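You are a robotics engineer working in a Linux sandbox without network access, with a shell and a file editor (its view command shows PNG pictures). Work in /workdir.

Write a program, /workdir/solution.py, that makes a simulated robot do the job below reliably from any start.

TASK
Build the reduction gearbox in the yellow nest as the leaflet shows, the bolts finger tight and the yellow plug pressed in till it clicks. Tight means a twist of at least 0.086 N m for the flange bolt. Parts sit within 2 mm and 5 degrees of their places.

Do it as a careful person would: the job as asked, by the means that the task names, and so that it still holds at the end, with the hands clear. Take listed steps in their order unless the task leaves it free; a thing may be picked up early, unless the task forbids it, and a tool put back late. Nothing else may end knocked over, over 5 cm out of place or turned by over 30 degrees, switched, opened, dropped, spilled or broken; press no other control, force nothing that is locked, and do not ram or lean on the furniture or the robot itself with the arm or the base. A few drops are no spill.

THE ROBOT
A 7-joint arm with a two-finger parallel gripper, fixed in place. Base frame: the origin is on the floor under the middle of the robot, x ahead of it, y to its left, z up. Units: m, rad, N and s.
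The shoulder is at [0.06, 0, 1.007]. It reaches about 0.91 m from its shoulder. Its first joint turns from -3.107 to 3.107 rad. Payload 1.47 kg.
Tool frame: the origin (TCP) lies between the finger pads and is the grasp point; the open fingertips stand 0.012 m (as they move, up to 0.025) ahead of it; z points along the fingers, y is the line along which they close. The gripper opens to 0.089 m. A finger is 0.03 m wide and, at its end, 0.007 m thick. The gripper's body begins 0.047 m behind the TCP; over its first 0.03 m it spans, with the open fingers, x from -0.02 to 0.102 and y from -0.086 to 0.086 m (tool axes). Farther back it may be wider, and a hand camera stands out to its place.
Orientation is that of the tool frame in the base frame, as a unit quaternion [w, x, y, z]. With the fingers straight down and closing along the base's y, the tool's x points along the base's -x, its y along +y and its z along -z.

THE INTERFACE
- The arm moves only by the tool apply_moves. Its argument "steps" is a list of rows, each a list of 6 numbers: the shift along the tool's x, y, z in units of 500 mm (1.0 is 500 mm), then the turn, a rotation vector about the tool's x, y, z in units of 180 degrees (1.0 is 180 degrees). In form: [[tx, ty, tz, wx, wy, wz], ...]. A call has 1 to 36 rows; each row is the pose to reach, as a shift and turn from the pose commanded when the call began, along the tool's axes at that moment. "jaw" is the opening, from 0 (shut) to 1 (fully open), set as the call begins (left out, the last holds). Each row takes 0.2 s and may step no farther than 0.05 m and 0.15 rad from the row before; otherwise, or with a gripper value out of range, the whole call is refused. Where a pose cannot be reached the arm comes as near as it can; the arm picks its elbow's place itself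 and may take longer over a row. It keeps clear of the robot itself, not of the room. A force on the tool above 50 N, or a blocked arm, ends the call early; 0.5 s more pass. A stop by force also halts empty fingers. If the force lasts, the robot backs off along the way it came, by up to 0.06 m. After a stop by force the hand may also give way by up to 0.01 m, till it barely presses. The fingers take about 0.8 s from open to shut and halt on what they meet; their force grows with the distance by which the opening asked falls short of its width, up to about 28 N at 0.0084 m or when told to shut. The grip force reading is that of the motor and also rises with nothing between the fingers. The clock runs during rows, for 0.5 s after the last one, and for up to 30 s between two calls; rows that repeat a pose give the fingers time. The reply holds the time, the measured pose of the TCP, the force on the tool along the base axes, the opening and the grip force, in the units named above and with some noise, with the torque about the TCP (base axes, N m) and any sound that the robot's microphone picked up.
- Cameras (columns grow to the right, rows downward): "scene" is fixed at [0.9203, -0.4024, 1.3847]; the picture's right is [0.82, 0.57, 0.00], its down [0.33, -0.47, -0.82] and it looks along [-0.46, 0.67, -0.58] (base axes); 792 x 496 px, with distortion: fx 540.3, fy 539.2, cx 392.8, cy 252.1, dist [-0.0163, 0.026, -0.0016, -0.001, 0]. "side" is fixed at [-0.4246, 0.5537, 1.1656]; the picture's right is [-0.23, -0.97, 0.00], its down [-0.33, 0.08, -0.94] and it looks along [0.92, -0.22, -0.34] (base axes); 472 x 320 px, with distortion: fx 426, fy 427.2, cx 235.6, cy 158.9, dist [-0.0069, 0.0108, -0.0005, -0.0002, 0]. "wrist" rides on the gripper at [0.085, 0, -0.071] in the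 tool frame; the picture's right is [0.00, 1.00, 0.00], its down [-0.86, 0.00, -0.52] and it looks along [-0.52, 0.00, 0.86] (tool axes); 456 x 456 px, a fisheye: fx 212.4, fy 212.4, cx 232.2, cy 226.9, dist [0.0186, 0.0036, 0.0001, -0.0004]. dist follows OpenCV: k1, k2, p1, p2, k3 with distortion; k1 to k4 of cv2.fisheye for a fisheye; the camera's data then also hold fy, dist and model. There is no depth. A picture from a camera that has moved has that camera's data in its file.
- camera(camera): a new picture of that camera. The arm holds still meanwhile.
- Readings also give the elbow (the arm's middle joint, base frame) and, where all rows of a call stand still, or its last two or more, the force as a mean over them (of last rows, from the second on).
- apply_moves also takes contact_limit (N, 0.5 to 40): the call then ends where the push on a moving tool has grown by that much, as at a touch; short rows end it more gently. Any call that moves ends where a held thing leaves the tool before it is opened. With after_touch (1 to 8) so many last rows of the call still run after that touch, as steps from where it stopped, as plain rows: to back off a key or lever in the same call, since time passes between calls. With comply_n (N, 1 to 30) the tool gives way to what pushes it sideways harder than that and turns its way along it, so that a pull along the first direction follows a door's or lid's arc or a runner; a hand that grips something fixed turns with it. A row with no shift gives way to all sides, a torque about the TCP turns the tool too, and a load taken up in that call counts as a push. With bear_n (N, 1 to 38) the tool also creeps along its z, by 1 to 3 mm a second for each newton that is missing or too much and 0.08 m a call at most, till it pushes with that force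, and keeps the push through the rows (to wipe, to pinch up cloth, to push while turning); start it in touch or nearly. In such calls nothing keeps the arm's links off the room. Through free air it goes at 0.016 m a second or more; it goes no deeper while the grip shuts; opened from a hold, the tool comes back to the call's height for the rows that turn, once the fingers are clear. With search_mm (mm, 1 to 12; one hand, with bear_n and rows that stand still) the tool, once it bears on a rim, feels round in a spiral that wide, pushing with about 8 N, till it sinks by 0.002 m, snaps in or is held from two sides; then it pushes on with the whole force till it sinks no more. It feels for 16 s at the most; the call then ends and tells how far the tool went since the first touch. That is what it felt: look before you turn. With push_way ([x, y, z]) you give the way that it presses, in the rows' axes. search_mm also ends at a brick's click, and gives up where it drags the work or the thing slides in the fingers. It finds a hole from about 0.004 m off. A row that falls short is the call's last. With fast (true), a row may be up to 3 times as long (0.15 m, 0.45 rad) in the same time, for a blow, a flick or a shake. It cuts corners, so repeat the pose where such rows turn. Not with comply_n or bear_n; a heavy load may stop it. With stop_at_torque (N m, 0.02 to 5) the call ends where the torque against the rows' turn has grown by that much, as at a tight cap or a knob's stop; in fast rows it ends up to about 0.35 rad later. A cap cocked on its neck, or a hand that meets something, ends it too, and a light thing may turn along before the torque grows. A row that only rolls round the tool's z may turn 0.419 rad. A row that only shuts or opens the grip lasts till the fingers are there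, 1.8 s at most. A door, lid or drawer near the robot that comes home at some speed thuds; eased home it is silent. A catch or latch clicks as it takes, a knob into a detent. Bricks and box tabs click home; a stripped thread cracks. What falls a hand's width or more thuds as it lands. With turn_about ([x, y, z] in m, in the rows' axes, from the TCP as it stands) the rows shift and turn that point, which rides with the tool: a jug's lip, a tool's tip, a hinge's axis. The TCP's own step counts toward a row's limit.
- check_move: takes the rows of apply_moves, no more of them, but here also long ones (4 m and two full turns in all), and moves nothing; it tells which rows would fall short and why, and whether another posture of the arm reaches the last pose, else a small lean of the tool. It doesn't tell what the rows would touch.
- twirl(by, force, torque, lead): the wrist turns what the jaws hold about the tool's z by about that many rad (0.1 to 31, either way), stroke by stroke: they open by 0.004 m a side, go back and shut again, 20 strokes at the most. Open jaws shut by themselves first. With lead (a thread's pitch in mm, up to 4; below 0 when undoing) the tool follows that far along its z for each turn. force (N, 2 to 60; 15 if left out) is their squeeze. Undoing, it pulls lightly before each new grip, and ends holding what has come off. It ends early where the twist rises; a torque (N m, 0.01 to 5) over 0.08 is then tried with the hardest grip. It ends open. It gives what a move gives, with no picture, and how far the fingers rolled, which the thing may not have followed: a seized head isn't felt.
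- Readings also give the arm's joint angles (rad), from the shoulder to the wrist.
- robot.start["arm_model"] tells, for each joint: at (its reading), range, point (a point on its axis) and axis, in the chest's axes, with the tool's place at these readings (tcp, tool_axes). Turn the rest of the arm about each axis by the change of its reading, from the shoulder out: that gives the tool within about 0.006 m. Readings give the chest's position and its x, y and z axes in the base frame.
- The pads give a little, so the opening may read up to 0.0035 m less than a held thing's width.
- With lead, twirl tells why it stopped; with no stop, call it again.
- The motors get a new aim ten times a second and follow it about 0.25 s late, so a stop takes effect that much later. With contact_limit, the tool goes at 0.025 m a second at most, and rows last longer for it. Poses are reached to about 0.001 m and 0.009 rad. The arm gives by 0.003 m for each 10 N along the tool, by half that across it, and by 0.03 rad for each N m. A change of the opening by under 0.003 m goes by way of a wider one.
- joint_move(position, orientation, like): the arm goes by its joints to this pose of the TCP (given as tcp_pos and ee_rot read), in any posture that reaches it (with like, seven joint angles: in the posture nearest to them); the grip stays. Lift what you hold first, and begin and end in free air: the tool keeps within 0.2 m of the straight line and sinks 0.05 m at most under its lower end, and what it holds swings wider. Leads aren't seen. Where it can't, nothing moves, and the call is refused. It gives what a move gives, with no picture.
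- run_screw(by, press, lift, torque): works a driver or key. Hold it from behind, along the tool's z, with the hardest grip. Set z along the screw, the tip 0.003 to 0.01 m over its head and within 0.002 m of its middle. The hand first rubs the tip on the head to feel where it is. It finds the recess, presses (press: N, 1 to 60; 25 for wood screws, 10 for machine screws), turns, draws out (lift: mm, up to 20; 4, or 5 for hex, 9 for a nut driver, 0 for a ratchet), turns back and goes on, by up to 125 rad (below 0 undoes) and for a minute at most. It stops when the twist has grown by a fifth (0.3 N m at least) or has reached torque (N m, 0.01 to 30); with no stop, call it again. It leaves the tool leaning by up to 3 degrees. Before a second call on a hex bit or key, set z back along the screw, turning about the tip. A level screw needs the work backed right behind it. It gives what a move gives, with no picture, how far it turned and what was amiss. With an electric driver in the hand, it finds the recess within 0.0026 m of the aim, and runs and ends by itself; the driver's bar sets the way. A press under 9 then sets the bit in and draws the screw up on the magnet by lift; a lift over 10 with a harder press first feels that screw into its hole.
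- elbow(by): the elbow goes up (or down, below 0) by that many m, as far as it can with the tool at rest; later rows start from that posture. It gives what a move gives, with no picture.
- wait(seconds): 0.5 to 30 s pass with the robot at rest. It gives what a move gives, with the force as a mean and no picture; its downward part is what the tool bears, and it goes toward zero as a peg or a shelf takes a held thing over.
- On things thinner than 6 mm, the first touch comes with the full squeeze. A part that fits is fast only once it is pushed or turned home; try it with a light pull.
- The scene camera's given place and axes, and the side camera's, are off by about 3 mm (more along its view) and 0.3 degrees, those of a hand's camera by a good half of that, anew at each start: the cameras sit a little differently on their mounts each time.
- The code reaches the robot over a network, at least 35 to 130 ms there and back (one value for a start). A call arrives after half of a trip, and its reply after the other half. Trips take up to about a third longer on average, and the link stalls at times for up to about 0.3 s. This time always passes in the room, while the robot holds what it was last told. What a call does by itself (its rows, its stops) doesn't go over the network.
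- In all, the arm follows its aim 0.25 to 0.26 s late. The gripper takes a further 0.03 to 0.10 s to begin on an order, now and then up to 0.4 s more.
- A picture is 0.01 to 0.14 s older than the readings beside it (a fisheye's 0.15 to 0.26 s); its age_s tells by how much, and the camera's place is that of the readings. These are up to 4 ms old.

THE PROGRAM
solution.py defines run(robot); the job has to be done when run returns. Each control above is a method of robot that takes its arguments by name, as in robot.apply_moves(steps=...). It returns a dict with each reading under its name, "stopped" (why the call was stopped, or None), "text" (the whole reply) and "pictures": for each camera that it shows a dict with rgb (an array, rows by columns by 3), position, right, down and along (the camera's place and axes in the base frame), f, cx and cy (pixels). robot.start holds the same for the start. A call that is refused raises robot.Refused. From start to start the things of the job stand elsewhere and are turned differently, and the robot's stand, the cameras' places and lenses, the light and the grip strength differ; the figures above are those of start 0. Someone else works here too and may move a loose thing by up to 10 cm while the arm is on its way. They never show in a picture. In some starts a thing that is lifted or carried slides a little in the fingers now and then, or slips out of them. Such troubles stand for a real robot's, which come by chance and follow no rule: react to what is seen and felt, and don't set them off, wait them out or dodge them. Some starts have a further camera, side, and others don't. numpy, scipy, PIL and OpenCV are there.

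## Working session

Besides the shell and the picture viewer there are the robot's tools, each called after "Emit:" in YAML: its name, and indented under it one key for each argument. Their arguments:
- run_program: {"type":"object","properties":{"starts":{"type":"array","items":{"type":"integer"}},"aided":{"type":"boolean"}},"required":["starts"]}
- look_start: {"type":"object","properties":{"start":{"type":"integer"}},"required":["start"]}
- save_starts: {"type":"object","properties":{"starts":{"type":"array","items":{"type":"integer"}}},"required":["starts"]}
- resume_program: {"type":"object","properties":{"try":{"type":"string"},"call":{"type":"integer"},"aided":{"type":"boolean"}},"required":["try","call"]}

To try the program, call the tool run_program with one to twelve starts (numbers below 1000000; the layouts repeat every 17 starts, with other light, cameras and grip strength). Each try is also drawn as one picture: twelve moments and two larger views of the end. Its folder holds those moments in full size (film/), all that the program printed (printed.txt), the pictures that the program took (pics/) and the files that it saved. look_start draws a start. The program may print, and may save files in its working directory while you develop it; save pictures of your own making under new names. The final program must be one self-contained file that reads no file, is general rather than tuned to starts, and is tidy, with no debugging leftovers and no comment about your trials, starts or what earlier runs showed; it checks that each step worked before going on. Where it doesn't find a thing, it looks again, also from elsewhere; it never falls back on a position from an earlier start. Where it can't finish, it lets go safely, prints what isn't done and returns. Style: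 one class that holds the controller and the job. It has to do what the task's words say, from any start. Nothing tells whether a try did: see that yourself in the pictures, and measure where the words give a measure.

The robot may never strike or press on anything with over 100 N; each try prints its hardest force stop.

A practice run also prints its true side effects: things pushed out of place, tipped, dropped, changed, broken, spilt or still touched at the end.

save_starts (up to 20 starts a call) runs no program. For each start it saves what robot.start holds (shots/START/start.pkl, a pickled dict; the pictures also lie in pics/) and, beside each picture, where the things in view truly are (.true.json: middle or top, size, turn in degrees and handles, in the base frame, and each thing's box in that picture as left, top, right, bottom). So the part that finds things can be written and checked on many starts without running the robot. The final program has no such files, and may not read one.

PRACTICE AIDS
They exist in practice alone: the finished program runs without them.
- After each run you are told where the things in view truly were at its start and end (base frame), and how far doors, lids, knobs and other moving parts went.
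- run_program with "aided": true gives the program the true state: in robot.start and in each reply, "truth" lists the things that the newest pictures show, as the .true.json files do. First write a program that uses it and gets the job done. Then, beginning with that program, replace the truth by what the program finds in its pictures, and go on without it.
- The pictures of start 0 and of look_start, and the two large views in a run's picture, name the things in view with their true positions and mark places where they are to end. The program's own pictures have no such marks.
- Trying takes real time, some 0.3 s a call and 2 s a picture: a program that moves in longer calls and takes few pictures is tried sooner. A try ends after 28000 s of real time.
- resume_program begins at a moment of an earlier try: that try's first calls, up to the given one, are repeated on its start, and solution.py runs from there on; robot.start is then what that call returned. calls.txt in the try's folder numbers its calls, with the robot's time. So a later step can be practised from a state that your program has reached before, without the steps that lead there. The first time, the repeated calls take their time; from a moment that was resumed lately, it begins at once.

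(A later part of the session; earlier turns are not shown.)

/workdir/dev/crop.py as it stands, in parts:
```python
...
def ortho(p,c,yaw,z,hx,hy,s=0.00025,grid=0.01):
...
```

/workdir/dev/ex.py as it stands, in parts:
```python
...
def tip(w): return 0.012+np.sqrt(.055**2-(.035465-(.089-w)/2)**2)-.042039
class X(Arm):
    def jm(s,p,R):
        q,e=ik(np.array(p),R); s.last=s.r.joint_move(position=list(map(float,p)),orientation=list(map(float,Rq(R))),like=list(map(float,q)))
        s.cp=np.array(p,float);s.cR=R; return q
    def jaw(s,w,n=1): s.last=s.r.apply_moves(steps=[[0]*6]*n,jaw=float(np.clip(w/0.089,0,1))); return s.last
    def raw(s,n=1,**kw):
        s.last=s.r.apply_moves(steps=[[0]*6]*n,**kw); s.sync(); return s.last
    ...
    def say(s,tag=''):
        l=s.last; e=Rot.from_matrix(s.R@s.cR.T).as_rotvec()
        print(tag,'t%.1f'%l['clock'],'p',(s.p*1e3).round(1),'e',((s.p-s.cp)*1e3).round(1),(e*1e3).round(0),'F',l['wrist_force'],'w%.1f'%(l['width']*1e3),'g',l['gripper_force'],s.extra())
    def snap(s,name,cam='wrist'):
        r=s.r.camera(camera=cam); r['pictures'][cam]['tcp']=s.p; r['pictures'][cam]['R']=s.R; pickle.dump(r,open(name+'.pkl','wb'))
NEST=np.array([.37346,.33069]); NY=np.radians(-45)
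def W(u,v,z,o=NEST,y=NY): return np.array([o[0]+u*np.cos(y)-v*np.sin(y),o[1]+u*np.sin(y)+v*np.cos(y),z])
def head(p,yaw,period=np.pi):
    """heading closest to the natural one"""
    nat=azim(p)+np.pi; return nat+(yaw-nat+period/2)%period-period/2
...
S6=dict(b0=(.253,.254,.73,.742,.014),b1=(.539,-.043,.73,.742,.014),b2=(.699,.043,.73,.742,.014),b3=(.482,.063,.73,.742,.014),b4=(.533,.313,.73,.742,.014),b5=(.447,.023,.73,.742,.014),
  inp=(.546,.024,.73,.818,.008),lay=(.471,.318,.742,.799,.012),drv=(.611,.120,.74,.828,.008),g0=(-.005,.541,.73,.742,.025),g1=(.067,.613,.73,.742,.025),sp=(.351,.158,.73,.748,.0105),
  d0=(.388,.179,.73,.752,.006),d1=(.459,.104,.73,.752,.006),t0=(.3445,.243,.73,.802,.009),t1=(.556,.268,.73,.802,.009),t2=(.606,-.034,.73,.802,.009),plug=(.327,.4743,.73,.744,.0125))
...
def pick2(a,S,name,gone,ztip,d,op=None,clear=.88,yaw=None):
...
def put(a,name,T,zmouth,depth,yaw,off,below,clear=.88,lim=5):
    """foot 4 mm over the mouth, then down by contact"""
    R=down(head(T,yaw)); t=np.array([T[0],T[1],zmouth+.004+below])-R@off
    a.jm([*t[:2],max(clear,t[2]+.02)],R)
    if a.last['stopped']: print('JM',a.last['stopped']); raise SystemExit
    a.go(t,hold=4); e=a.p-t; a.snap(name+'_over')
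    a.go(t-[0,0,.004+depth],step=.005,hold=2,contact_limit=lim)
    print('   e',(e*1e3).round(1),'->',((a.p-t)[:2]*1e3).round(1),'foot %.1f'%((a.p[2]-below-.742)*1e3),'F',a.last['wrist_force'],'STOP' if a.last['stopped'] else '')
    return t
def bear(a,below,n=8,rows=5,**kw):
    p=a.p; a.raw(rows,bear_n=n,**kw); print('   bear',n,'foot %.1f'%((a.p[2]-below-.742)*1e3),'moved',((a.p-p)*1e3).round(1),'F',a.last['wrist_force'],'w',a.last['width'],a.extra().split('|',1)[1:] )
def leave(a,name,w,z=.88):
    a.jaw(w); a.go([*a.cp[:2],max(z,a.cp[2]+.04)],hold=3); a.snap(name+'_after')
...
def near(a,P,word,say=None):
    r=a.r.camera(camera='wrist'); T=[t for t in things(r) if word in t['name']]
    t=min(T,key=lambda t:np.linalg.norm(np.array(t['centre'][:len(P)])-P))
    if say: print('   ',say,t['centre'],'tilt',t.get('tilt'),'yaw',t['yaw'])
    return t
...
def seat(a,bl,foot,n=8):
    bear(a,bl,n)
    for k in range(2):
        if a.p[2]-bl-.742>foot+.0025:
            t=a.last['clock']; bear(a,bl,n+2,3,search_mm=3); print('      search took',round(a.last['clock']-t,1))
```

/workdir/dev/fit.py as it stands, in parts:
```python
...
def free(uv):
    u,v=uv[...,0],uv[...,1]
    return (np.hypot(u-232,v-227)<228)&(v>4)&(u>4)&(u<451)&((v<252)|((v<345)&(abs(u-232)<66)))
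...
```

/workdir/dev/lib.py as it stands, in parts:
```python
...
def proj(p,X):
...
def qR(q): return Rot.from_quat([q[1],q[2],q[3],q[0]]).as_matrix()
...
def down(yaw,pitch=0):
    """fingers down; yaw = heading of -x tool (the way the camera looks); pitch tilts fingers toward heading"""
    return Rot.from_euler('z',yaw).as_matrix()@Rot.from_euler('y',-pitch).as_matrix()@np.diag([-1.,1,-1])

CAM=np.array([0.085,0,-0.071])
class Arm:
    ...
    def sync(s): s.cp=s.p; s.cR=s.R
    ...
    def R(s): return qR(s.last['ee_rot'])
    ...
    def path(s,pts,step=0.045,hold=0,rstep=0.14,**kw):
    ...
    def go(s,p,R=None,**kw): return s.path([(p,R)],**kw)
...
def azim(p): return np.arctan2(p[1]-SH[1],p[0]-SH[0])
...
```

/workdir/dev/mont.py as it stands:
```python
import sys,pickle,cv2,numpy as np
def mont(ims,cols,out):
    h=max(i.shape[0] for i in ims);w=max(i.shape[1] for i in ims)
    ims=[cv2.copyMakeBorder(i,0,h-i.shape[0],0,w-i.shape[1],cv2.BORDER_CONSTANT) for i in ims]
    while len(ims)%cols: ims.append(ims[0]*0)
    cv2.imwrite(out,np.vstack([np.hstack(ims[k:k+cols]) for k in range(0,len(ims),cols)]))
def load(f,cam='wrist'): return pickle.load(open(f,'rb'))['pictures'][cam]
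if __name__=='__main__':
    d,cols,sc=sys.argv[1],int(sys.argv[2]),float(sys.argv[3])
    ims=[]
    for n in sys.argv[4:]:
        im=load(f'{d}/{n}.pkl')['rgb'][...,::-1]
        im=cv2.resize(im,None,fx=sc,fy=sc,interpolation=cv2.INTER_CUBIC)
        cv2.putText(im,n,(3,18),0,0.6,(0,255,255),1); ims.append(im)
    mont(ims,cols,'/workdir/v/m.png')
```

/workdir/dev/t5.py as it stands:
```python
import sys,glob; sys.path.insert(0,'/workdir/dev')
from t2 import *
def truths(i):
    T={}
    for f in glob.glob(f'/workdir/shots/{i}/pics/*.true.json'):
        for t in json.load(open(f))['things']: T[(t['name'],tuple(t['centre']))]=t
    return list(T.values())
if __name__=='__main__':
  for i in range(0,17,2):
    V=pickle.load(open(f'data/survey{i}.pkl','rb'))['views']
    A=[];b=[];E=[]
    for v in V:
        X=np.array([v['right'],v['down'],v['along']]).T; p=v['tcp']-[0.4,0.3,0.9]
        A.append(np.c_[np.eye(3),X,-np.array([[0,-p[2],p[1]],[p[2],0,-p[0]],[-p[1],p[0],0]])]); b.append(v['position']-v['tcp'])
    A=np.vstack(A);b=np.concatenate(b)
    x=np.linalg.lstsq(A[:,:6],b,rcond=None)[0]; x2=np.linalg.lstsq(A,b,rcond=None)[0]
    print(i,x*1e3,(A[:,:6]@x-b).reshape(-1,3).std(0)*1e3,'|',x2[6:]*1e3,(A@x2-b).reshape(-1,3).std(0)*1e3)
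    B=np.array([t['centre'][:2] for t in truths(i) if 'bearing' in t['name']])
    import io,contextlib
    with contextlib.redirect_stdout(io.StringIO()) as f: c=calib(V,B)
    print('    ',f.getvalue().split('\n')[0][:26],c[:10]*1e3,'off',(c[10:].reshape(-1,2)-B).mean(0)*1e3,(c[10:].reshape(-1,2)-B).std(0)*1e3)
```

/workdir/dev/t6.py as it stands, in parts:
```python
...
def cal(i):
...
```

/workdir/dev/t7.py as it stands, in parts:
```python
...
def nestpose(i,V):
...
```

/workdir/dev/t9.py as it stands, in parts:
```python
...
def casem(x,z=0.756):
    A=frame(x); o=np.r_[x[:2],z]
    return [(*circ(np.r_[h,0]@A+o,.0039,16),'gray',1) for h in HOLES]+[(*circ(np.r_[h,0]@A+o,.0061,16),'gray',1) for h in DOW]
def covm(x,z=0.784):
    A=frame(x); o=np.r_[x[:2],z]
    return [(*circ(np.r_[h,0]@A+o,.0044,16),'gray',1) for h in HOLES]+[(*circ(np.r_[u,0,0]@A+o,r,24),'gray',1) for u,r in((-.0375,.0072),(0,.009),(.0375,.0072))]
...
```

Emit:
resume_program:
  try: "014_start6"
  call: 73
  aided: true

```text
start 6: the program ran to its end; ended at 358 s after 211 calls; force stops 0; side effects: none; picture: runs/015_start6/film.png
truly, at the start (base frame, m): lower reducer case middle [0.091, 0.415, 0.743], turned -58.0 degrees; reducer cover middle [0.173, 0.525, 0.757], turned -48.0 degrees; sealed ball bearing middle [0.253, 0.254, 0.736], turned 57.0 degrees; sealed ball bearing middle [0.539, -0.043, 0.736], turned -99.0 degrees; sealed ball bearing middle [0.482, 0.063, 0.736], turned 160.0 degrees; sealed ball bearing middle [0.533, 0.313, 0.736], turned 43.0 degrees; sealed ball bearing middle [0.447, 0.023, 0.736], turned -78.0 degrees; sealed ball bearing middle [0.699, 0.043, 0.736], turned 102.0 degrees; splined input shaft middle [0.546,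 0.024, 0.774], turned 7.0 degrees; short layshaft middle [0.471, 0.318, 0.771], turned -43.0 degrees; plain drive shaft middle [0.611, 0.12, 0.784], turned -45.0 degrees; reducer gear middle [-0.005, 0.541, 0.736], turned -26.0 degrees; reducer gear middle [0.067, 0.613, 0.736], turned 117.0 degrees; brass spacer tube middle [0.351, 0.158, 0.739], turned -114.0 degrees; black dowel middle [0.388, 0.179, 0.741], turned 147.0 degrees; black dowel middle [0.459, 0.104, 0.741], turned 133.0 degrees
truly, at the end (base frame, m): lower reducer case middle [0.375, 0.333, 0.755], turned -45.0 degrees; reducer cover middle [0.375, 0.334, 0.795], turned -45.0 degrees; sealed ball bearing middle [0.374, 0.331, 0.762], turned 140.0 degrees; sealed ball bearing middle [0.366, 0.339, 0.79], turned 42.0 degrees; sealed ball bearing middle [0.4, 0.304, 0.762], turned 24.0 degrees; sealed ball bearing middle [0.347, 0.358, 0.808], turned 70.0 degrees; sealed ball bearing middle [0.347, 0.358, 0.762], turned 29.0 degrees; sealed ball bearing middle [0.4, 0.304, 0.807], turned 52.0 degrees; splined input shaft middle [0.347, 0.358, 0.8], turned 139.0 degrees; short layshaft middle [0.512, 0.374, 0.741], turned 61.0 degrees; plain drive shaft middle [0.4, 0.304, 0.8], turned -102.0 degrees; reducer gear middle [0.4, 0.304, 0.777], turned -169.0 degrees; reducer gear middle [0.373, 0.334, 0.781], turned 168.0 degrees; brass spacer tube middle [0.401, 0.304, 0.792], turned 172.0 degrees; black dowel middle [0.415, 0.346, 0.767], turned -177.0 degrees; black dowel middle [0.327, 0.327, 0.767], turned 165.0 degrees
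drv clear 12 wt -0.23 w 0.0118 0.0118 
   e [ 0.3 -0.9 -0.9] -> [0.7 0.5] foot 13.8 F [-0.6, 1.1, 0.2] STOP
   bear 8 foot 13.7 moved [ 0.5  0.4 -0.1] F [-2.1, -2.2, 8.6] w 0.0118 []
g0 clear 12 wt -1.13 w 0.0494 0.0494 
   e [-0.1  1.  -0.5] -> [1.3 0.3] foot 29.1 F [-0.2, -1.6, 1.4] STOP
   bear 8 foot 29.1 moved [0.1 0.1 0. ] F [-2.6, -2.2, 6.6] w 0.0494 []
sp clear 12 wt -0.03 w 0.0206 0.0206 
   e [ 0.3  0.7 -0.8] -> [0.4 0.8] foot 40.9 F [-0.7, -0.8, 0.4] STOP
   bear 8 foot 40.9 moved [0.4 0.3 0. ] F [-3.2, -1.7, 6.4] w 0.0206 []
lay clear 12 wt 0.32 w 0.0148 0.0 stopped in row 6: the held thing left the tool; the commanded pose is now the measured one
   e [-2.2 -0.1 -1.2] -> [-0.  1.] foot 11.1 F [0.2, 0.6, -0.1] 
   bear 8 foot -6.3 moved [ -0.1  -0.3 -17.4] F [-0.1, 0.3, -0.1] w 0.0 []
g1 clear 12 wt -1.09 w 0.0491 0.0491 
   e [1.5 0.1 0.2] -> [-0.1  0.2] foot 43.3 F [-0.4, -0.3, -1.7] 
   bear 8 foot 34.9 moved [ 0.2  1.  -8.4] F [-2.0, 1.3, 1.3] w 0.0491 []
inp clear 12 wt -0.84 w 0.012 0.012 
   e [-1.   2.2  1.8] -> [0.2 0.7] foot 14.7 F [0.2, -0.5, 0.0] STOP
   bear 8 foot 14.7 moved [0.2 0.2 0. ] F [-1.7, -2.7, 7.3] w 0.012 []
b1 clear 12 wt -0.01 w 0.0277 0.0277 
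   e [ 0.8 -1.1 -0.3] -> [ 1.1 -0.2] foot 56.7 F [0.6, 0.6, 0.1] 
   bear 8 foot 48.9 moved [-0.4  1.9 -7.8] F [-1.7, 1.7, 2.8] w 0.0275 []
b2 clear 12 wt 0.06 w 0.0278 0.0278 
   e [-1.1 -1.1 -0.3] -> [-1.   1.2] foot 59.3 F [3.0, -0.2, 2.2] 
   bear 8 foot 58.9 moved [ 0.7 -0.1 -0.4] F [2.3, -1.6, 6.7] w 0.0278 []
b4 clear 7 wt -0.14 w 0.0281 0.0281 
   e [-1.6  0.5 -1.5] -> [ 0.2 -0.4] foot 60.1 F [-0.5, 0.2, 0.3] STOP
   bear 8 foot 59.8 moved [ 0.3  0.7 -0.3] F [-1.6, -0.1, 6.5] w 0.0281 []
d0 clear 12 wt 0.22 w 0.012 0.012 
   e [-1.4 -2.4 -0.9] -> [-0.  -0.1] foot 13.9 F [0.7, -0.4, 0.9] STOP
   bear 8 foot 13.2 moved [ 0.5  0.5 -0.7] F [-1.2, -1.2, 7.5] w 0.012 []
d1 clear 12 wt -0.06 w 0.012 0.012 
   e [0.1 0.6 0. ] -> [0.1 1.1] foot 24.2 F [0.5, -1.4, 0.8] STOP
   bear 8 foot 14.3 moved [ 0.6  0.  -9.9] F [1.2, -3.5, 3.1] w 0.012 []
    cover [0.173, 0.525, 0.757] tilt 0 yaw -48.0
cover t344.9 p [180.4 514.5 775.1] e [-0.4  0.5 -0.1] [2. 4. 3.] F [-2.2, -0.1, 0.6] w66.5 g 27.9 joints allow a turn about the tool's z of: [4.538, -2.793]
[-0.21, 0.1, -2.84] [ 0.011 -0.     0.   ]
   e [ 3.3 -1.8 -0.1] -> [-0.4  0.6] foot 25.9 F [-0.1, -0.5, -3.1] STOP
   bear 8 foot 25.9 moved [0.9 0.  0. ] F [0.4, -1.0, 3.5] w 0.0665 []
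```

```bash
cd /workdir; tail -1 runs/015_start6/calls.txt; cat > dev/t10.py <<'E'
import sys; sys.path.insert(0,'/workdir/dev')
from t7 import *
f,V=cal(6)
ims=[]
for P in ((.3445,.243),(.556,.268),(.606,-.034)):
    D=sorted((np.linalg.norm(p['position'][:2]-P),k) for k,p in enumerate(V) if free(proj(p,np.array([[*P,.80]]))).all())
    for d,k in D[:3]: ims.append(lab(ortho(V[k],P,0,.802,.02,.02,0.000125,0.005),'%.2f'%d))
    while len(ims)%3: ims.append(ims[0]*0)
p=f(load('runs/015_start6/cov_after.pkl')); ims.append(ortho(p,(.3745,.332),np.radians(-45),.822,.09,.05,0.00025))
mont(ims[:9],5,'v/m.png'); cv2.imwrite('v/m2.png',ims[-1])
E
python dev/t10.py
```

```text
284 357.8 s camera
```

View /workdir/v/m.png

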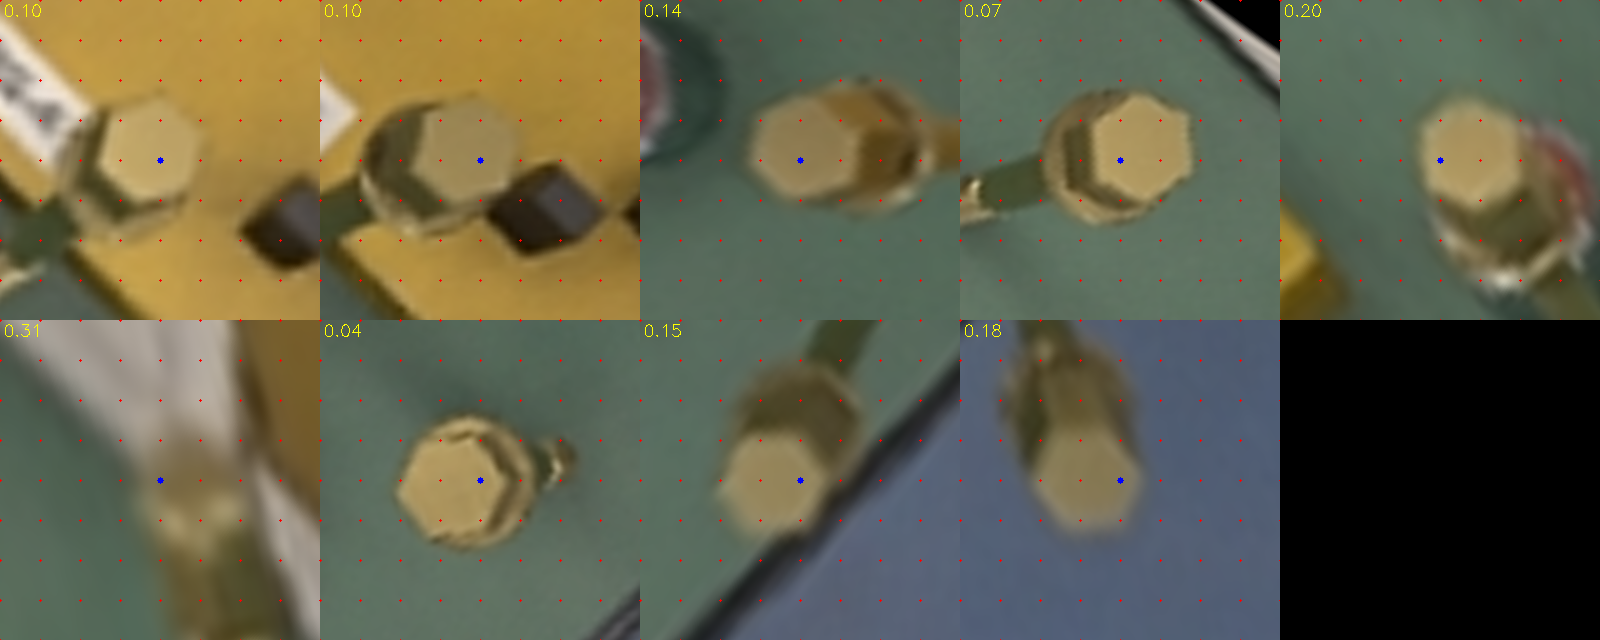

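```bash
cd /workdir; cat > solution.py <<'E'
import sys; sys.path.insert(0,'/workdir/dev')
from ex import *
import os; here=os.getcwd(); os.chdir('/workdir')
import t9; f,_=t9.cal(6); os.chdir(here)
def run(robot):
    a=X(robot); N=.742
    S=dict(t0=(.3438,.2443,.73,.801,.009),t1=(.5594,.2697,.73,.801,.009),t2=(.602,-.0352,.73,.801,.009),plug=S6['plug'],asm=(.374,.332,N,N+.08,.035),asm2=(.4,.284,N,N+.08,.03),asm3=(.335,.37,N,N+.1,.025)); gone=[]
    def cover():
        a.go([*a.cp[:2],.94]); R=down(NY-np.pi/2); a.jm(W(0,.02,1.0)-R@CAM,R); a.raw(4); p=f(robot.camera(camera='wrist')['pictures']['wrist'])
        x,sg,_=t9.fit(lambda x:t9.covm(x,.822),[.3742,.332,NY],[p],cam=np.zeros(9),verbose=False); print('cover',x[:2]*1e3,np.degrees(x[2])); return x
    for n,(u,v) in (('t2',(-.07,0)),('t1',(.068,.03)),('t0',(.068,-.03))):
        x=cover(); T=W(u,v,0,x[:2],x[2])
        off,bl=pick2(a,S,n,gone,.7938,.013,clear=.93)
        put(a,n,T,N+.08,.06,NY-np.pi/2,off,bl,clear=.95); bear(a,bl,5)
        if a.p[2]-bl-N>.03: seat(a,bl,.026,5)
        for k in range(3):
            a.last=robot.twirl(by=31,lead=1.25,torque=0.15,force=15); a.sync(); a.say('twirl'); print('   foot %.1f'%((a.p[2]-bl-N)*1e3))
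            if 'twist' in a.last['text']: break
        print(a.last.keys())
        leave(a,n,.03,.92)
    x=cover(); T=W(0,0,0,x[:2],x[2])
    off,bl=pick2(a,S,'plug',gone,.738,.025,clear=.9)
    put(a,'plug',T,N+.08,.008,NY,off,bl,clear=.92); bear(a,bl,8); bear(a,bl,15); leave(a,'plug',.032,.9)
    a.jaw(0); a.go([*T[:2],N+.10+tip(0)],hold=2); a.go([*T[:2],N+.08+tip(0)],step=.003,contact_limit=5); print('touch %.1f'%((a.p[2]-tip(0)-N)*1e3))
    for n in (10,20,28,36): bear(a,tip(0),n,8)
    leave(a,'end',0,.92); cover(); a.snap('end2')
E
```

```text
(no output)
```

Emit:
resume_program:
  try: "015_start6"
  call: 284
  aided: true

```text
start 6: the program crashed; ended at 363 s after 4 calls; force stops 0; side effects: none; picture: runs/016_start6/film.png
truly, at the start (base frame, m): lower reducer case middle [0.091, 0.415, 0.743], turned -58.0 degrees; reducer cover middle [0.173, 0.525, 0.757], turned -48.0 degrees; sealed ball bearing middle [0.253, 0.254, 0.736], turned 57.0 degrees; sealed ball bearing middle [0.539, -0.043, 0.736], turned -99.0 degrees; sealed ball bearing middle [0.482, 0.063, 0.736], turned 160.0 degrees; sealed ball bearing middle [0.533, 0.313, 0.736], turned 43.0 degrees; sealed ball bearing middle [0.447, 0.023, 0.736], turned -78.0 degrees; sealed ball bearing middle [0.699, 0.043, 0.736], turned 102.0 degrees; splined input shaft middle [0.546, 0.024, 0.774], turned 7.0 degrees; short layshaft middle [0.471, 0.318, 0.771], turned -43.0 degrees; plain drive shaft middle [0.611, 0.12, 0.784], turned -45.0 degrees; reducer gear middle [-0.005, 0.541, 0.736], turned -26.0 degrees; reducer gear middle [0.067, 0.613, 0.736], turned 117.0 degrees; brass spacer tube middle [0.351, 0.158, 0.739], turned -114.0 degrees; black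 dowel middle [0.388, 0.179, 0.741], turned 147.0 degrees; black dowel middle [0.459, 0.104, 0.741], turned 133.0 degrees
truly, at the end (base frame, m): lower reducer case middle [0.374, 0.333, 0.755], turned -46.0 degrees; reducer cover middle [0.375, 0.334, 0.806], turned -47.0 degrees; sealed ball bearing middle [0.374, 0.33, 0.776], turned 156.0 degrees; sealed ball bearing middle [0.434, 0.451, 0.736], turned -27.0 degrees; sealed ball bearing middle [0.399, 0.304, 0.762], turned 24.0 degrees; sealed ball bearing middle [0.347, 0.357, 0.808], turned 69.0 degrees; sealed ball bearing middle [0.346, 0.357, 0.762], turned 29.0 degrees; sealed ball bearing middle [0.4, 0.304, 0.807], turned 28.0 degrees; splined input shaft middle [0.347, 0.357, 0.8], turned 138.0 degrees; short layshaft middle [0.384, 0.354, 0.776], turned -36.0 degrees; plain drive shaft middle [0.399, 0.304, 0.8], turned -102.0 degrees; reducer gear middle [0.062, 0.53, 0.736], turned -55.0 degrees; reducer gear middle [0.395, 0.398, 0.748], turned -168.0 degrees; brass spacer tube middle [0.399, 0.304, 0.78], turned 172.0 degrees; black dowel middle [0.437, 0.365, 0.748], turned 141.0 degrees; black dowel middle [0.326, 0.327, 0.767], turned 165.0 degrees
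Traceback (most recent call last):
  File "solution.py", line 12, in run
    x=cover(); T=W(u,v,0,x[:2],x[2])
  File "solution.py", line 10, in cover
    x,sg,_=t9.fit(lambda x:t9.covm(x,.822),[.3742,.332,NY],[p],cam=np.zeros(9),verbose=False); print('cover',x[:2]*1e3,np.degrees(x[2])); return x
           ~~~~~~^^^^^^^^^^^^^^^^^^^^^^^^^^^^^^^^^^^^^^^^^^^^^^^^^^^^^^^^^^^^^^^^^^^^^^^^^^^^
  File "/workdir/dev/fit.py", line 54, in fit
    s=least_squares(res,x,loss='cauchy',f_scale=0.3,x_scale=1e-3,diff_step=None); x=s.x
  File "/workdir/dev/fit.py", line 53, in res
    return np.concatenate(r)
           ~~~~~~~~~~~~~~^^^
ValueError: need at least one array to concatenate
```

```bash
cd /workdir; cat > solution.py <<'E'
import sys; sys.path.insert(0,'/workdir/dev')
from ex import *
import os; here=os.getcwd(); os.chdir('/workdir')
import t9; f,_=t9.cal(6); os.chdir(here)
def run(robot):
    a=X(robot); N=.742; S=S6; gone=[]
    S.update(t0=(.3438,.2443,.73,.801,.009),t1=(.5594,.2697,.73,.801,.009),t2=(.602,-.0352,.73,.801,.009))
    def view(P,x0,m,z=1.0):
        a.go([*a.cp[:2],.94]); R=down(azim(P)+np.pi); a.jm(np.r_[P[:2],z]-R@CAM,R); a.raw(4); p=f(robot.camera(camera='wrist')['pictures']['wrist'])
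        x,sg,_=t9.fit(m,x0,[p],cam=np.zeros(9),verbose=False); print('pose',x[:2]*1e3,np.degrees(x[2])); return x
    co=np.array([.08997,.41327]); cy=np.radians(-57.92)
    g=W(.018,.0077,0.730+.010+tip(.0835),co,cy); h=head(g,cy); R=down(h)
    a.jm(g+[0,0,.12],R); near(a,co,'case','case'); a.go(g+[0,0,.03]); a.go(g,step=.01,hold=2); a.jaw(0); a.go(g+[0,0,.1])
    t=W(.018,.0077,g[2]+.012); a.jm(t+[0,0,.09],down(h-cy+NY)); a.go(t+[0,0,.024],hold=3)
    a.go(t-[0,0,.003],step=.005,contact_limit=6); bear(a,g[2]-.73); a.jaw(1); a.go(t+[0,0,.1],hold=3)
    x=view(NEST,[*NEST,NY],lambda x:t9.casem(x,.768),.96); C=lambda u,v:W(u,v,0,x[:2],x[2])
    for n,(u,v),hd in (('d0',(.018,.04),NY-np.pi/2),('d1',(-.03,-.036),NY-np.pi/2)):
        off,bl=pick2(a,S,n,gone,.742,.012)
        put(a,n,C(u,v),N+.026,.014,hd,off,bl,clear=.88); seat(a,bl,.014); leave(a,n,.018,.88)
    co=np.array([.17269,.52287]); cy=np.radians(-47.69)
    g=W(.012,0,0.730+.026+tip(.067),co,cy); h=head(g,cy); R=down(h)
    a.jm(g+[0,0,.13],R); near(a,co,'cover','cover'); a.go(g+[0,0,.04],jaw=1); a.go(g,step=.01,hold=2); a.jaw(0)
    off=a.R.T@(np.r_[co,a.p[2]]-a.p); bl=a.p[2]-.73; a.go(g+[0,0,.12],hold=4); off[1]=0
    put(a,'cov',C(0,0),N+.036,.012,h-cy+x[2],off,bl,clear=.9); seat(a,bl,.026); leave(a,'cov',.089,.93)
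    S.update(asm=(.374,.332,N,N+.08,.035),asm2=(.4,.304,N,N+.08,.035),asm3=(.335,.37,N,N+.08,.025))
    for n,(u,v) in (('t2',(-.07,0)),('t1',(.068,.03)),('t0',(.068,-.03))):
        x=view(NEST,x,lambda x:t9.covm(x,.822)); T=C(u,v)
        off,bl=pick2(a,S,n,gone,.7938,.013,clear=.93)
        put(a,n,T,N+.08,.06,NY-np.pi/2,off,bl,clear=.95); bear(a,bl,5)
        if a.p[2]-bl-N>.03: seat(a,bl,.026,5)
        for k in range(3):
            a.last=robot.twirl(by=31,lead=1.25,torque=0.15,force=15); a.sync(); a.say('twirl'); print('   foot %.1f'%((a.p[2]-bl-N)*1e3))
            if 'twist' in a.last['text']: break
        leave(a,n,.03,.92)
    print(a.last.keys())
    x=view(NEST,x,lambda x:t9.covm(x,.822)); T=C(0,0)
    off,bl=pick2(a,S,'plug',gone,.738,.025,clear=.9)
    put(a,'plug',T,N+.08,.008,NY,off,bl,clear=.92); bear(a,bl,8); bear(a,bl,15); leave(a,'plug',.032,.9)
    a.jaw(0); a.go([*T[:2],N+.10+tip(0)],hold=2); a.go([*T[:2],N+.08+tip(0)],step=.003,contact_limit=5); print('touch %.1f'%((a.p[2]-tip(0)-N)*1e3))
    for n in (10,20,28,36): bear(a,tip(0),n,8)
    leave(a,'end',0,.92)
E
```

```text
(no output)
```

Emit:
run_program:
  starts: [6]
  aided: true

```text
start 6: the program ran to its end; ended at 331 s after 156 calls; force stops 0; side effects: none; picture: runs/017_start6/film.png
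truly, at the start (base frame, m): lower reducer case middle [0.091, 0.415, 0.743], turned -58.0 degrees; reducer cover middle [0.173, 0.525, 0.757], turned -48.0 degrees; sealed ball bearing middle [0.253, 0.254, 0.736], turned 57.0 degrees; sealed ball bearing middle [0.539, -0.043, 0.736], turned -99.0 degrees; sealed ball bearing middle [0.482, 0.063, 0.736], turned 160.0 degrees; sealed ball bearing middle [0.533, 0.313, 0.736], turned 43.0 degrees; sealed ball bearing middle [0.447, 0.023, 0.736], turned -78.0 degrees; sealed ball bearing middle [0.699, 0.043, 0.736], turned 102.0 degrees; splined input shaft middle [0.546, 0.024, 0.774], turned 7.0 degrees; short layshaft middle [0.471, 0.318, 0.771], turned -43.0 degrees; plain drive shaft middle [0.611, 0.12, 0.784], turned -45.0 degrees; reducer gear middle [-0.005, 0.541, 0.736], turned -26.0 degrees; reducer gear middle [0.067, 0.613, 0.736], turned 117.0 degrees; brass spacer tube middle [0.351, 0.158, 0.739], turned -114.0 degrees; black dowel middle [0.388, 0.179, 0.741], turned 147.0 degrees; black dowel middle [0.459, 0.104, 0.741], turned 133.0 degrees
truly, at the end (base frame, m): lower reducer case middle [0.375, 0.332, 0.755], turned -45.0 degrees; reducer cover middle [0.375, 0.333, 0.795], turned -46.0 degrees; sealed ball bearing middle [0.253, 0.254, 0.736], turned 57.0 degrees; sealed ball bearing middle [0.539, -0.043, 0.736], turned -99.0 degrees; sealed ball bearing middle [0.482, 0.063, 0.736], turned 160.0 degrees; sealed ball bearing middle [0.533, 0.313, 0.736], turned 43.0 degrees; sealed ball bearing middle [0.447, 0.023, 0.736], turned -78.0 degrees; sealed ball bearing middle [0.699, 0.043, 0.736], turned 102.0 degrees; splined input shaft middle [0.546, 0.024, 0.774], turned 7.0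 degrees; short layshaft middle [0.471, 0.318, 0.771], turned -43.0 degrees; plain drive shaft middle [0.611, 0.12, 0.784], turned -45.0 degrees; reducer gear middle [-0.005, 0.541, 0.736], turned -26.0 degrees; reducer gear middle [0.067, 0.613, 0.736], turned 117.0 degrees; brass spacer tube middle [0.351, 0.158, 0.739], turned -114.0 degrees; black dowel middle [0.415, 0.346, 0.767], turned -179.0 degrees; black dowel middle [0.328, 0.327, 0.767], turned -147.0 degrees
oot 15.8
twirl t112.6 p [325.2 379.8 846.3] e [0. 0. 0.] [0. 0. 0.] F [-0.5, -0.3, 0.1] w0.0 g 22.4 fingers rolled: 0.0 | strokes: 0 | stopped: the jaws are shut, and hold nothing
   foot 15.8
pose [373.54 330.34] -45.19103879396826
t1 clear 12 wt 0.49 w 0.0128 0.0001 stopped in row 6: the held thing left the tool; the commanded pose is now the measured one
   e [0.5 0.7 1.8] -> [-0.8  0.5] foot 19.0 F [-0.3, 0.7, 0.7] 
   bear 5 foot 15.6 moved [ 0.8  0.2 -3.4] F [-2.0, -1.5, 6.1] w 0.0001 []
twirl t139.1 p [441.2 302.7 846.6] e [0. 0. 0.] [0. 0. 0.] F [-0.7, -0.1, 1.0] w0.1 g 23.0 fingers rolled: 0.0 | strokes: 0 | stopped: the jaws are shut, and hold nothing
   foot 15.8
twirl t141.2 p [441.3 302.8 846.6] e [0. 0. 0.] [0. 0. 0.] F [0.1, -0.6, 0.8] w0.1 g 22.3 fingers rolled: 0.0 | strokes: 0 | stopped: the jaws are shut, and hold nothing
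   foot 15.8
twirl t143.2 p [441.3 302.8 846.6] e [0. 0. 0.] [0. 0. 0.] F [-0.8, 0.3, 0.8] w0.1 g 22.5 fingers rolled: 0.0 | strokes: 0 | stopped: the jaws are shut, and hold nothing
   foot 15.8
pose [373.5  330.63] -45.22274114866181
t0 clear 12 wt 0.09 w 0.0146 0.0146 
   e [ 0.1 -0.2  0.9] -> [ 0.3 -0.2] foot 25.2 F [1.7, 0.4, -0.2] STOP
   bear 5 foot 25.2 moved [0.1 0.  0. ] F [-1.5, -1.7, 3.9] w 0.0146 []
twirl t225.5 p [399.5 261.3 853. ] e [0. 0. 0.] [0. 0. 0.] F [0.2, -0.2, -0.8] w22.9 g 0.1 fingers rolled: 18.5 | strokes: 7
   foot 22.1
twirl t288.6 p [400.1 261.  849.4] e [0. 0. 0.] [0. 0. 0.] F [-0.6, -0.3, 0.0] w20.2 g 0.0 fingers rolled: 13.963 | strokes: 7 | stopped: the twist at the wrist rose to the torque asked for
   foot 18.5
dict_keys(['stopped', 'text', 'clock', 'tcp_pos', 'ee_rot', 'wrist_force', 'mean force', 'ft_torque', 'width', 'gripper_force', 'joint angles', 'elbow', "joints allow a turn about the tool's z of", 'chest position', 'chest axes', 'truth', 'pictures'])
pose [374.24 330.12] -46.100931621126556
plug clear 12 wt 0.21 w 0.0244 0.0244 
   e [ 1.1 -0.3 -0.3] -> [ 0.7 -0.4] foot 78.2 F [0.2, -0.4, -2.0] STOP
   bear 8 foot 76.8 moved [ 0.   0.4 -1.4] F [-2.6, -3.5, 7.4] w 0.0244 []
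   bear 15 foot 73.8 moved [ 0.  -0.1 -3. ] F [-4.6, -5.9, 16.0] w 0.0244 [' heard: snap']
touch 90.1
   bear 10 foot 90.0 moved [ 0.   0.  -0.1] F [-3.3, -2.9, 9.9] w 0.0001 []
   bear 20 foot 89.8 moved [ 0.3  0.3 -0.2] F [-7.3, -7.0, 20.9] w 0.0001 []
   bear 28 foot 89.7 moved [ 0.   0.  -0.1] F [-8.7, -9.1, 28.8] w 0.0001 []
   bear 36 foot 89.5 moved [ 0.1  0.  -0.2] F [-11.5, -12.3, 36.7] w 0.0001 []
```

```bash
cd /workdir; head -22 runs/017_start6/printed.txt | cut -c1-260;  python dev/mont.py runs/017_start6 4 1 t2_hand t1_hand t0_hand t0_over t0_after plug_over plug_after end_after
```

```text
    case [0.091, 0.415, 0.743] tilt 0 yaw -58.0
   bear 8 foot 0.8 moved [ 0.5  0.3 -0.4] F [-0.2, -0.9, 4.0] w 0.0824 []
pose [373.84 330.45] -44.88421598004217
d0 clear 12 wt 0.61 w 0.012 0.012 
   e [-0.2  0.1  0.4] -> [0.1 1.1] foot 13.9 F [0.1, -0.3, 0.7] STOP
   bear 8 foot 13.8 moved [ 0.3  0.1 -0.1] F [-3.5, -2.3, 9.0] w 0.012 []
d1 clear 11 wt 0.0 w 0.0112 0.0112 
   e [ 0.5  0.9 -1. ] -> [0.5 0.1] foot 23.3 F [-0.5, -0.2, 0.0] STOP
   bear 8 foot 13.9 moved [ 0.3  0.5 -9.4] F [-3.1, -3.9, 12.2] w 0.0112 []
    cover [0.173, 0.525, 0.757] tilt 0 yaw -48.0
   e [-2.3 -1.2  2. ] -> [-0.7 -0.7] foot 38.2 F [0.3, 0.8, -2.9] STOP
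   bear 8 foot 27.6 moved [  0.6   0.9 -10.6] F [0.2, -0.2, -0.2] w 0.0664 []
pose [373.56 330.22] -45.162747060371814
t2 clear 12 wt 0.44 w 0.0133 0.0 stopped in row 6: the held thing left the tool; the commanded pose is now the measured one
   e [-1.6  1.1  0.5] -> [0.9 0.1] foot 19.4 F [0.0, -0.1, 0.1] 
   bear 5 foot 15.7 moved [ 0.2  0.4 -3.7] F [-1.8, -2.7, 6.7] w 0.0 []
twirl t108.5 p [325.2 379.7 846.3] e [0. 0. 0.] [0. 0. 0.] F [-0.1, 0.9, -1.0] w0.0 g 22.5 fingers rolled: 0.0 | strokes: 0 | stopped: the jaws are shut, and hold nothing
   foot 15.8
twirl t110.5 p [325.2 379.8 846.3] e [0. 0. 0.] [0. 0. 0.] F [0.3, -0.1, 0.4] w0.0 g 22.5 fingers rolled: 0.0 | strokes: 0 | stopped: the jaws are shut, and hold nothing
   foot 15.8
twirl t112.6 p [325.2 379.8 846.3] e [0. 0. 0.] [0. 0. 0.] F [-0.5, -0.3, 0.1] w0.0 g 22.4 fingers rolled: 0.0 | strokes: 0 | stopped: the jaws are shut, and hold nothing
   foot 15.8
```

View /workdir/v/m.png

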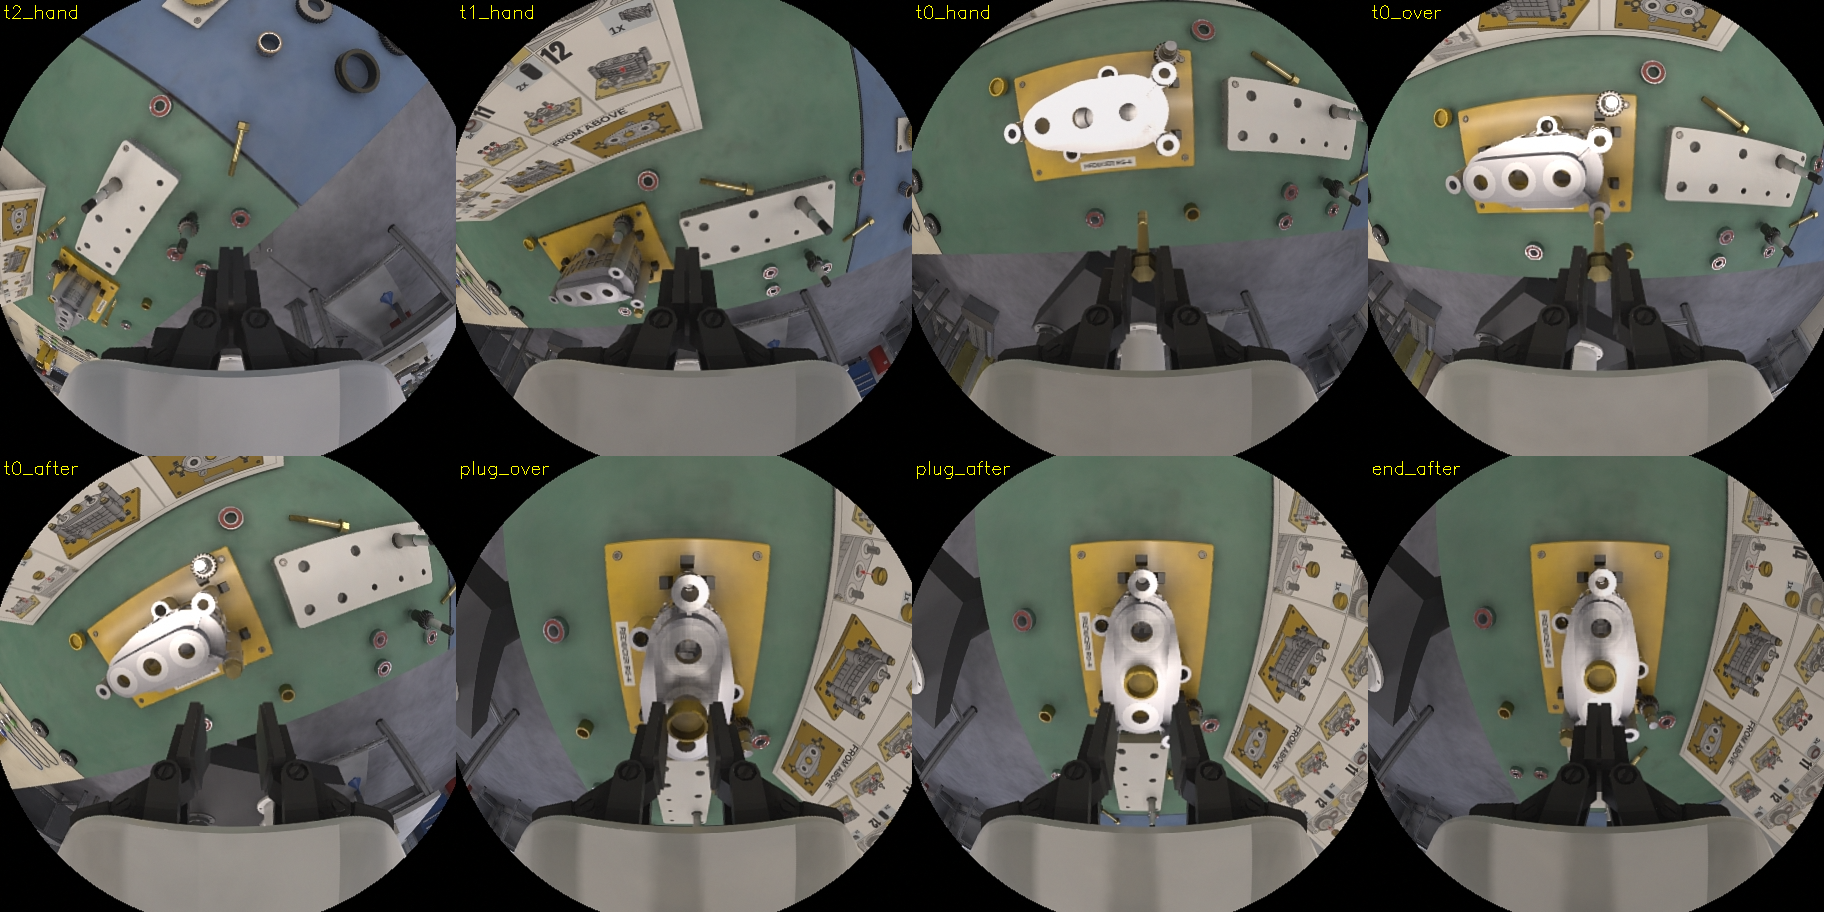

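```bash
cd /workdir
df -h /workdir | tail -1; cat > dev/t12.py <<'E'
import sys; sys.path.insert(0,'/workdir/dev')
from t5 import *
s,c=np.sin(np.radians(31)),np.cos(np.radians(31))
for i in range(0,17,3):
    V=pickle.load(open(f'data/survey{i}.pkl','rb'))['views']
    G=[np.array([v['right'],v['down'],v['along']]).T for v in V]; T=[qR(v['quat']) for v in V]
    C0=Rot.from_matrix([t.T@g for t,g in zip(T,G)]).mean()
    def res(x): return np.concatenate([Rot.from_matrix(g.T@Rot.from_rotvec(x[:3]).as_matrix()@t@(C0*Rot.from_rotvec(x[3:])).as_matrix()).as_rotvec() for t,g in zip(T,G)])
    r=least_squares(res,np.zeros(6)); C=(C0*Rot.from_rotvec(r.x[3:])).as_matrix()
    print(i,'base rot',r.x[:3]*1e3,'res',r.fun.std()*1e3,res(np.zeros(6)).std()*1e3,'along',C[:,2].round(4)*1e3,'right',C[:,0].round(4)*1e3)
print({k:v for k,v in V[0].items() if k not in('rgb','cmd')})
E
python dev/t12.py
```

```text
/dev/vda        252G  1.9G   80G   3% /
0 base rot [-0.61  0.72 -0.59] res 0.6663216832167641 0.8607718919556493 along [-516.8    0.4  856.1] right [   0.6 1000.    -0.1]
3 base rot [ 1.17 -0.42  0.01] res 0.7977247805108432 1.0721730539283072 along [-517.    -0.5  856. ] right [  -0.8 1000.     0.1]
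6 base rot [-0.19  0.73 -2.13] res 0.7723332846272659 0.8842857672296626 along [-517.     0.6  856. ] right [   2.1 1000.     0.6]
9 base rot [-2.   -0.15  1.64] res 0.5974496791918433 1.2622296834429803 along [-517.8   -0.7  855.5] right [  -0.3 1000.     0.6]
12 base rot [ 2.34  0.3  -1.87] res 0.7397189567540651 1.5166949136119219 along [-516.8    0.5  856.1] right [   0.8 1000.    -0.1]
15 base rot [ 0.85 -0.3  -1.96] res 0.4687289334860631 0.6962406332327276 along [-517.1    1.3  855.9] right [   1.9 1000.    -0.4]
{'position': array([-0.02,  0.66,  1.01]), 'right': array([ 0.26,  0.97, -0.  ]), 'down': array([ 0.83, -0.22,  0.52]), 'along': array([ 0.5 , -0.14, -0.86]), 'f': 212.4, 'cx': 232.2, 'cy': 226.9, 'fy': 212.4, 'dist': array([ 0.02,  0.  ,  0.  , -0.  ]), 'model': 'fisheye', 'age_s': 0.187, 'tcp': array([0.06, 0.63, 0.94]), 'quat': [-0.001, 0.132, 0.991, -0.001], 'joints': [1.555, 0.599, 0.026, 1.286, -0.012, 1.258, -1.297]}
```

```bash
mkdir -p /workdir/src; cd /workdir; cat > dev/t13.py <<'E'
import sys; sys.path.insert(0,'/workdir/dev')
from t7 import *
ims=[]
for i in (6,9):
    f,V=cal(i); x=nestpose(i,V)
    A=np.array([[np.cos(x[2]),np.sin(x[2])],[-np.sin(x[2]),np.cos(x[2])]])
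    c=x[:2]+np.array([.26,0])@A
    for k in (3,4): ims.append(ortho(V[k],c,x[2],.75,.13,.06,0.0003))
    c=x[:2]
    ims.append(ortho(V[5],c,x[2],.742,.13,.08,0.0003)); ims.append(ortho(V[6],c,x[2],.742,.13,.08,0.0003))
mont(ims[:6],2,'v/m.png')
E
python dev/t13.py
```

```text
(no output)
```

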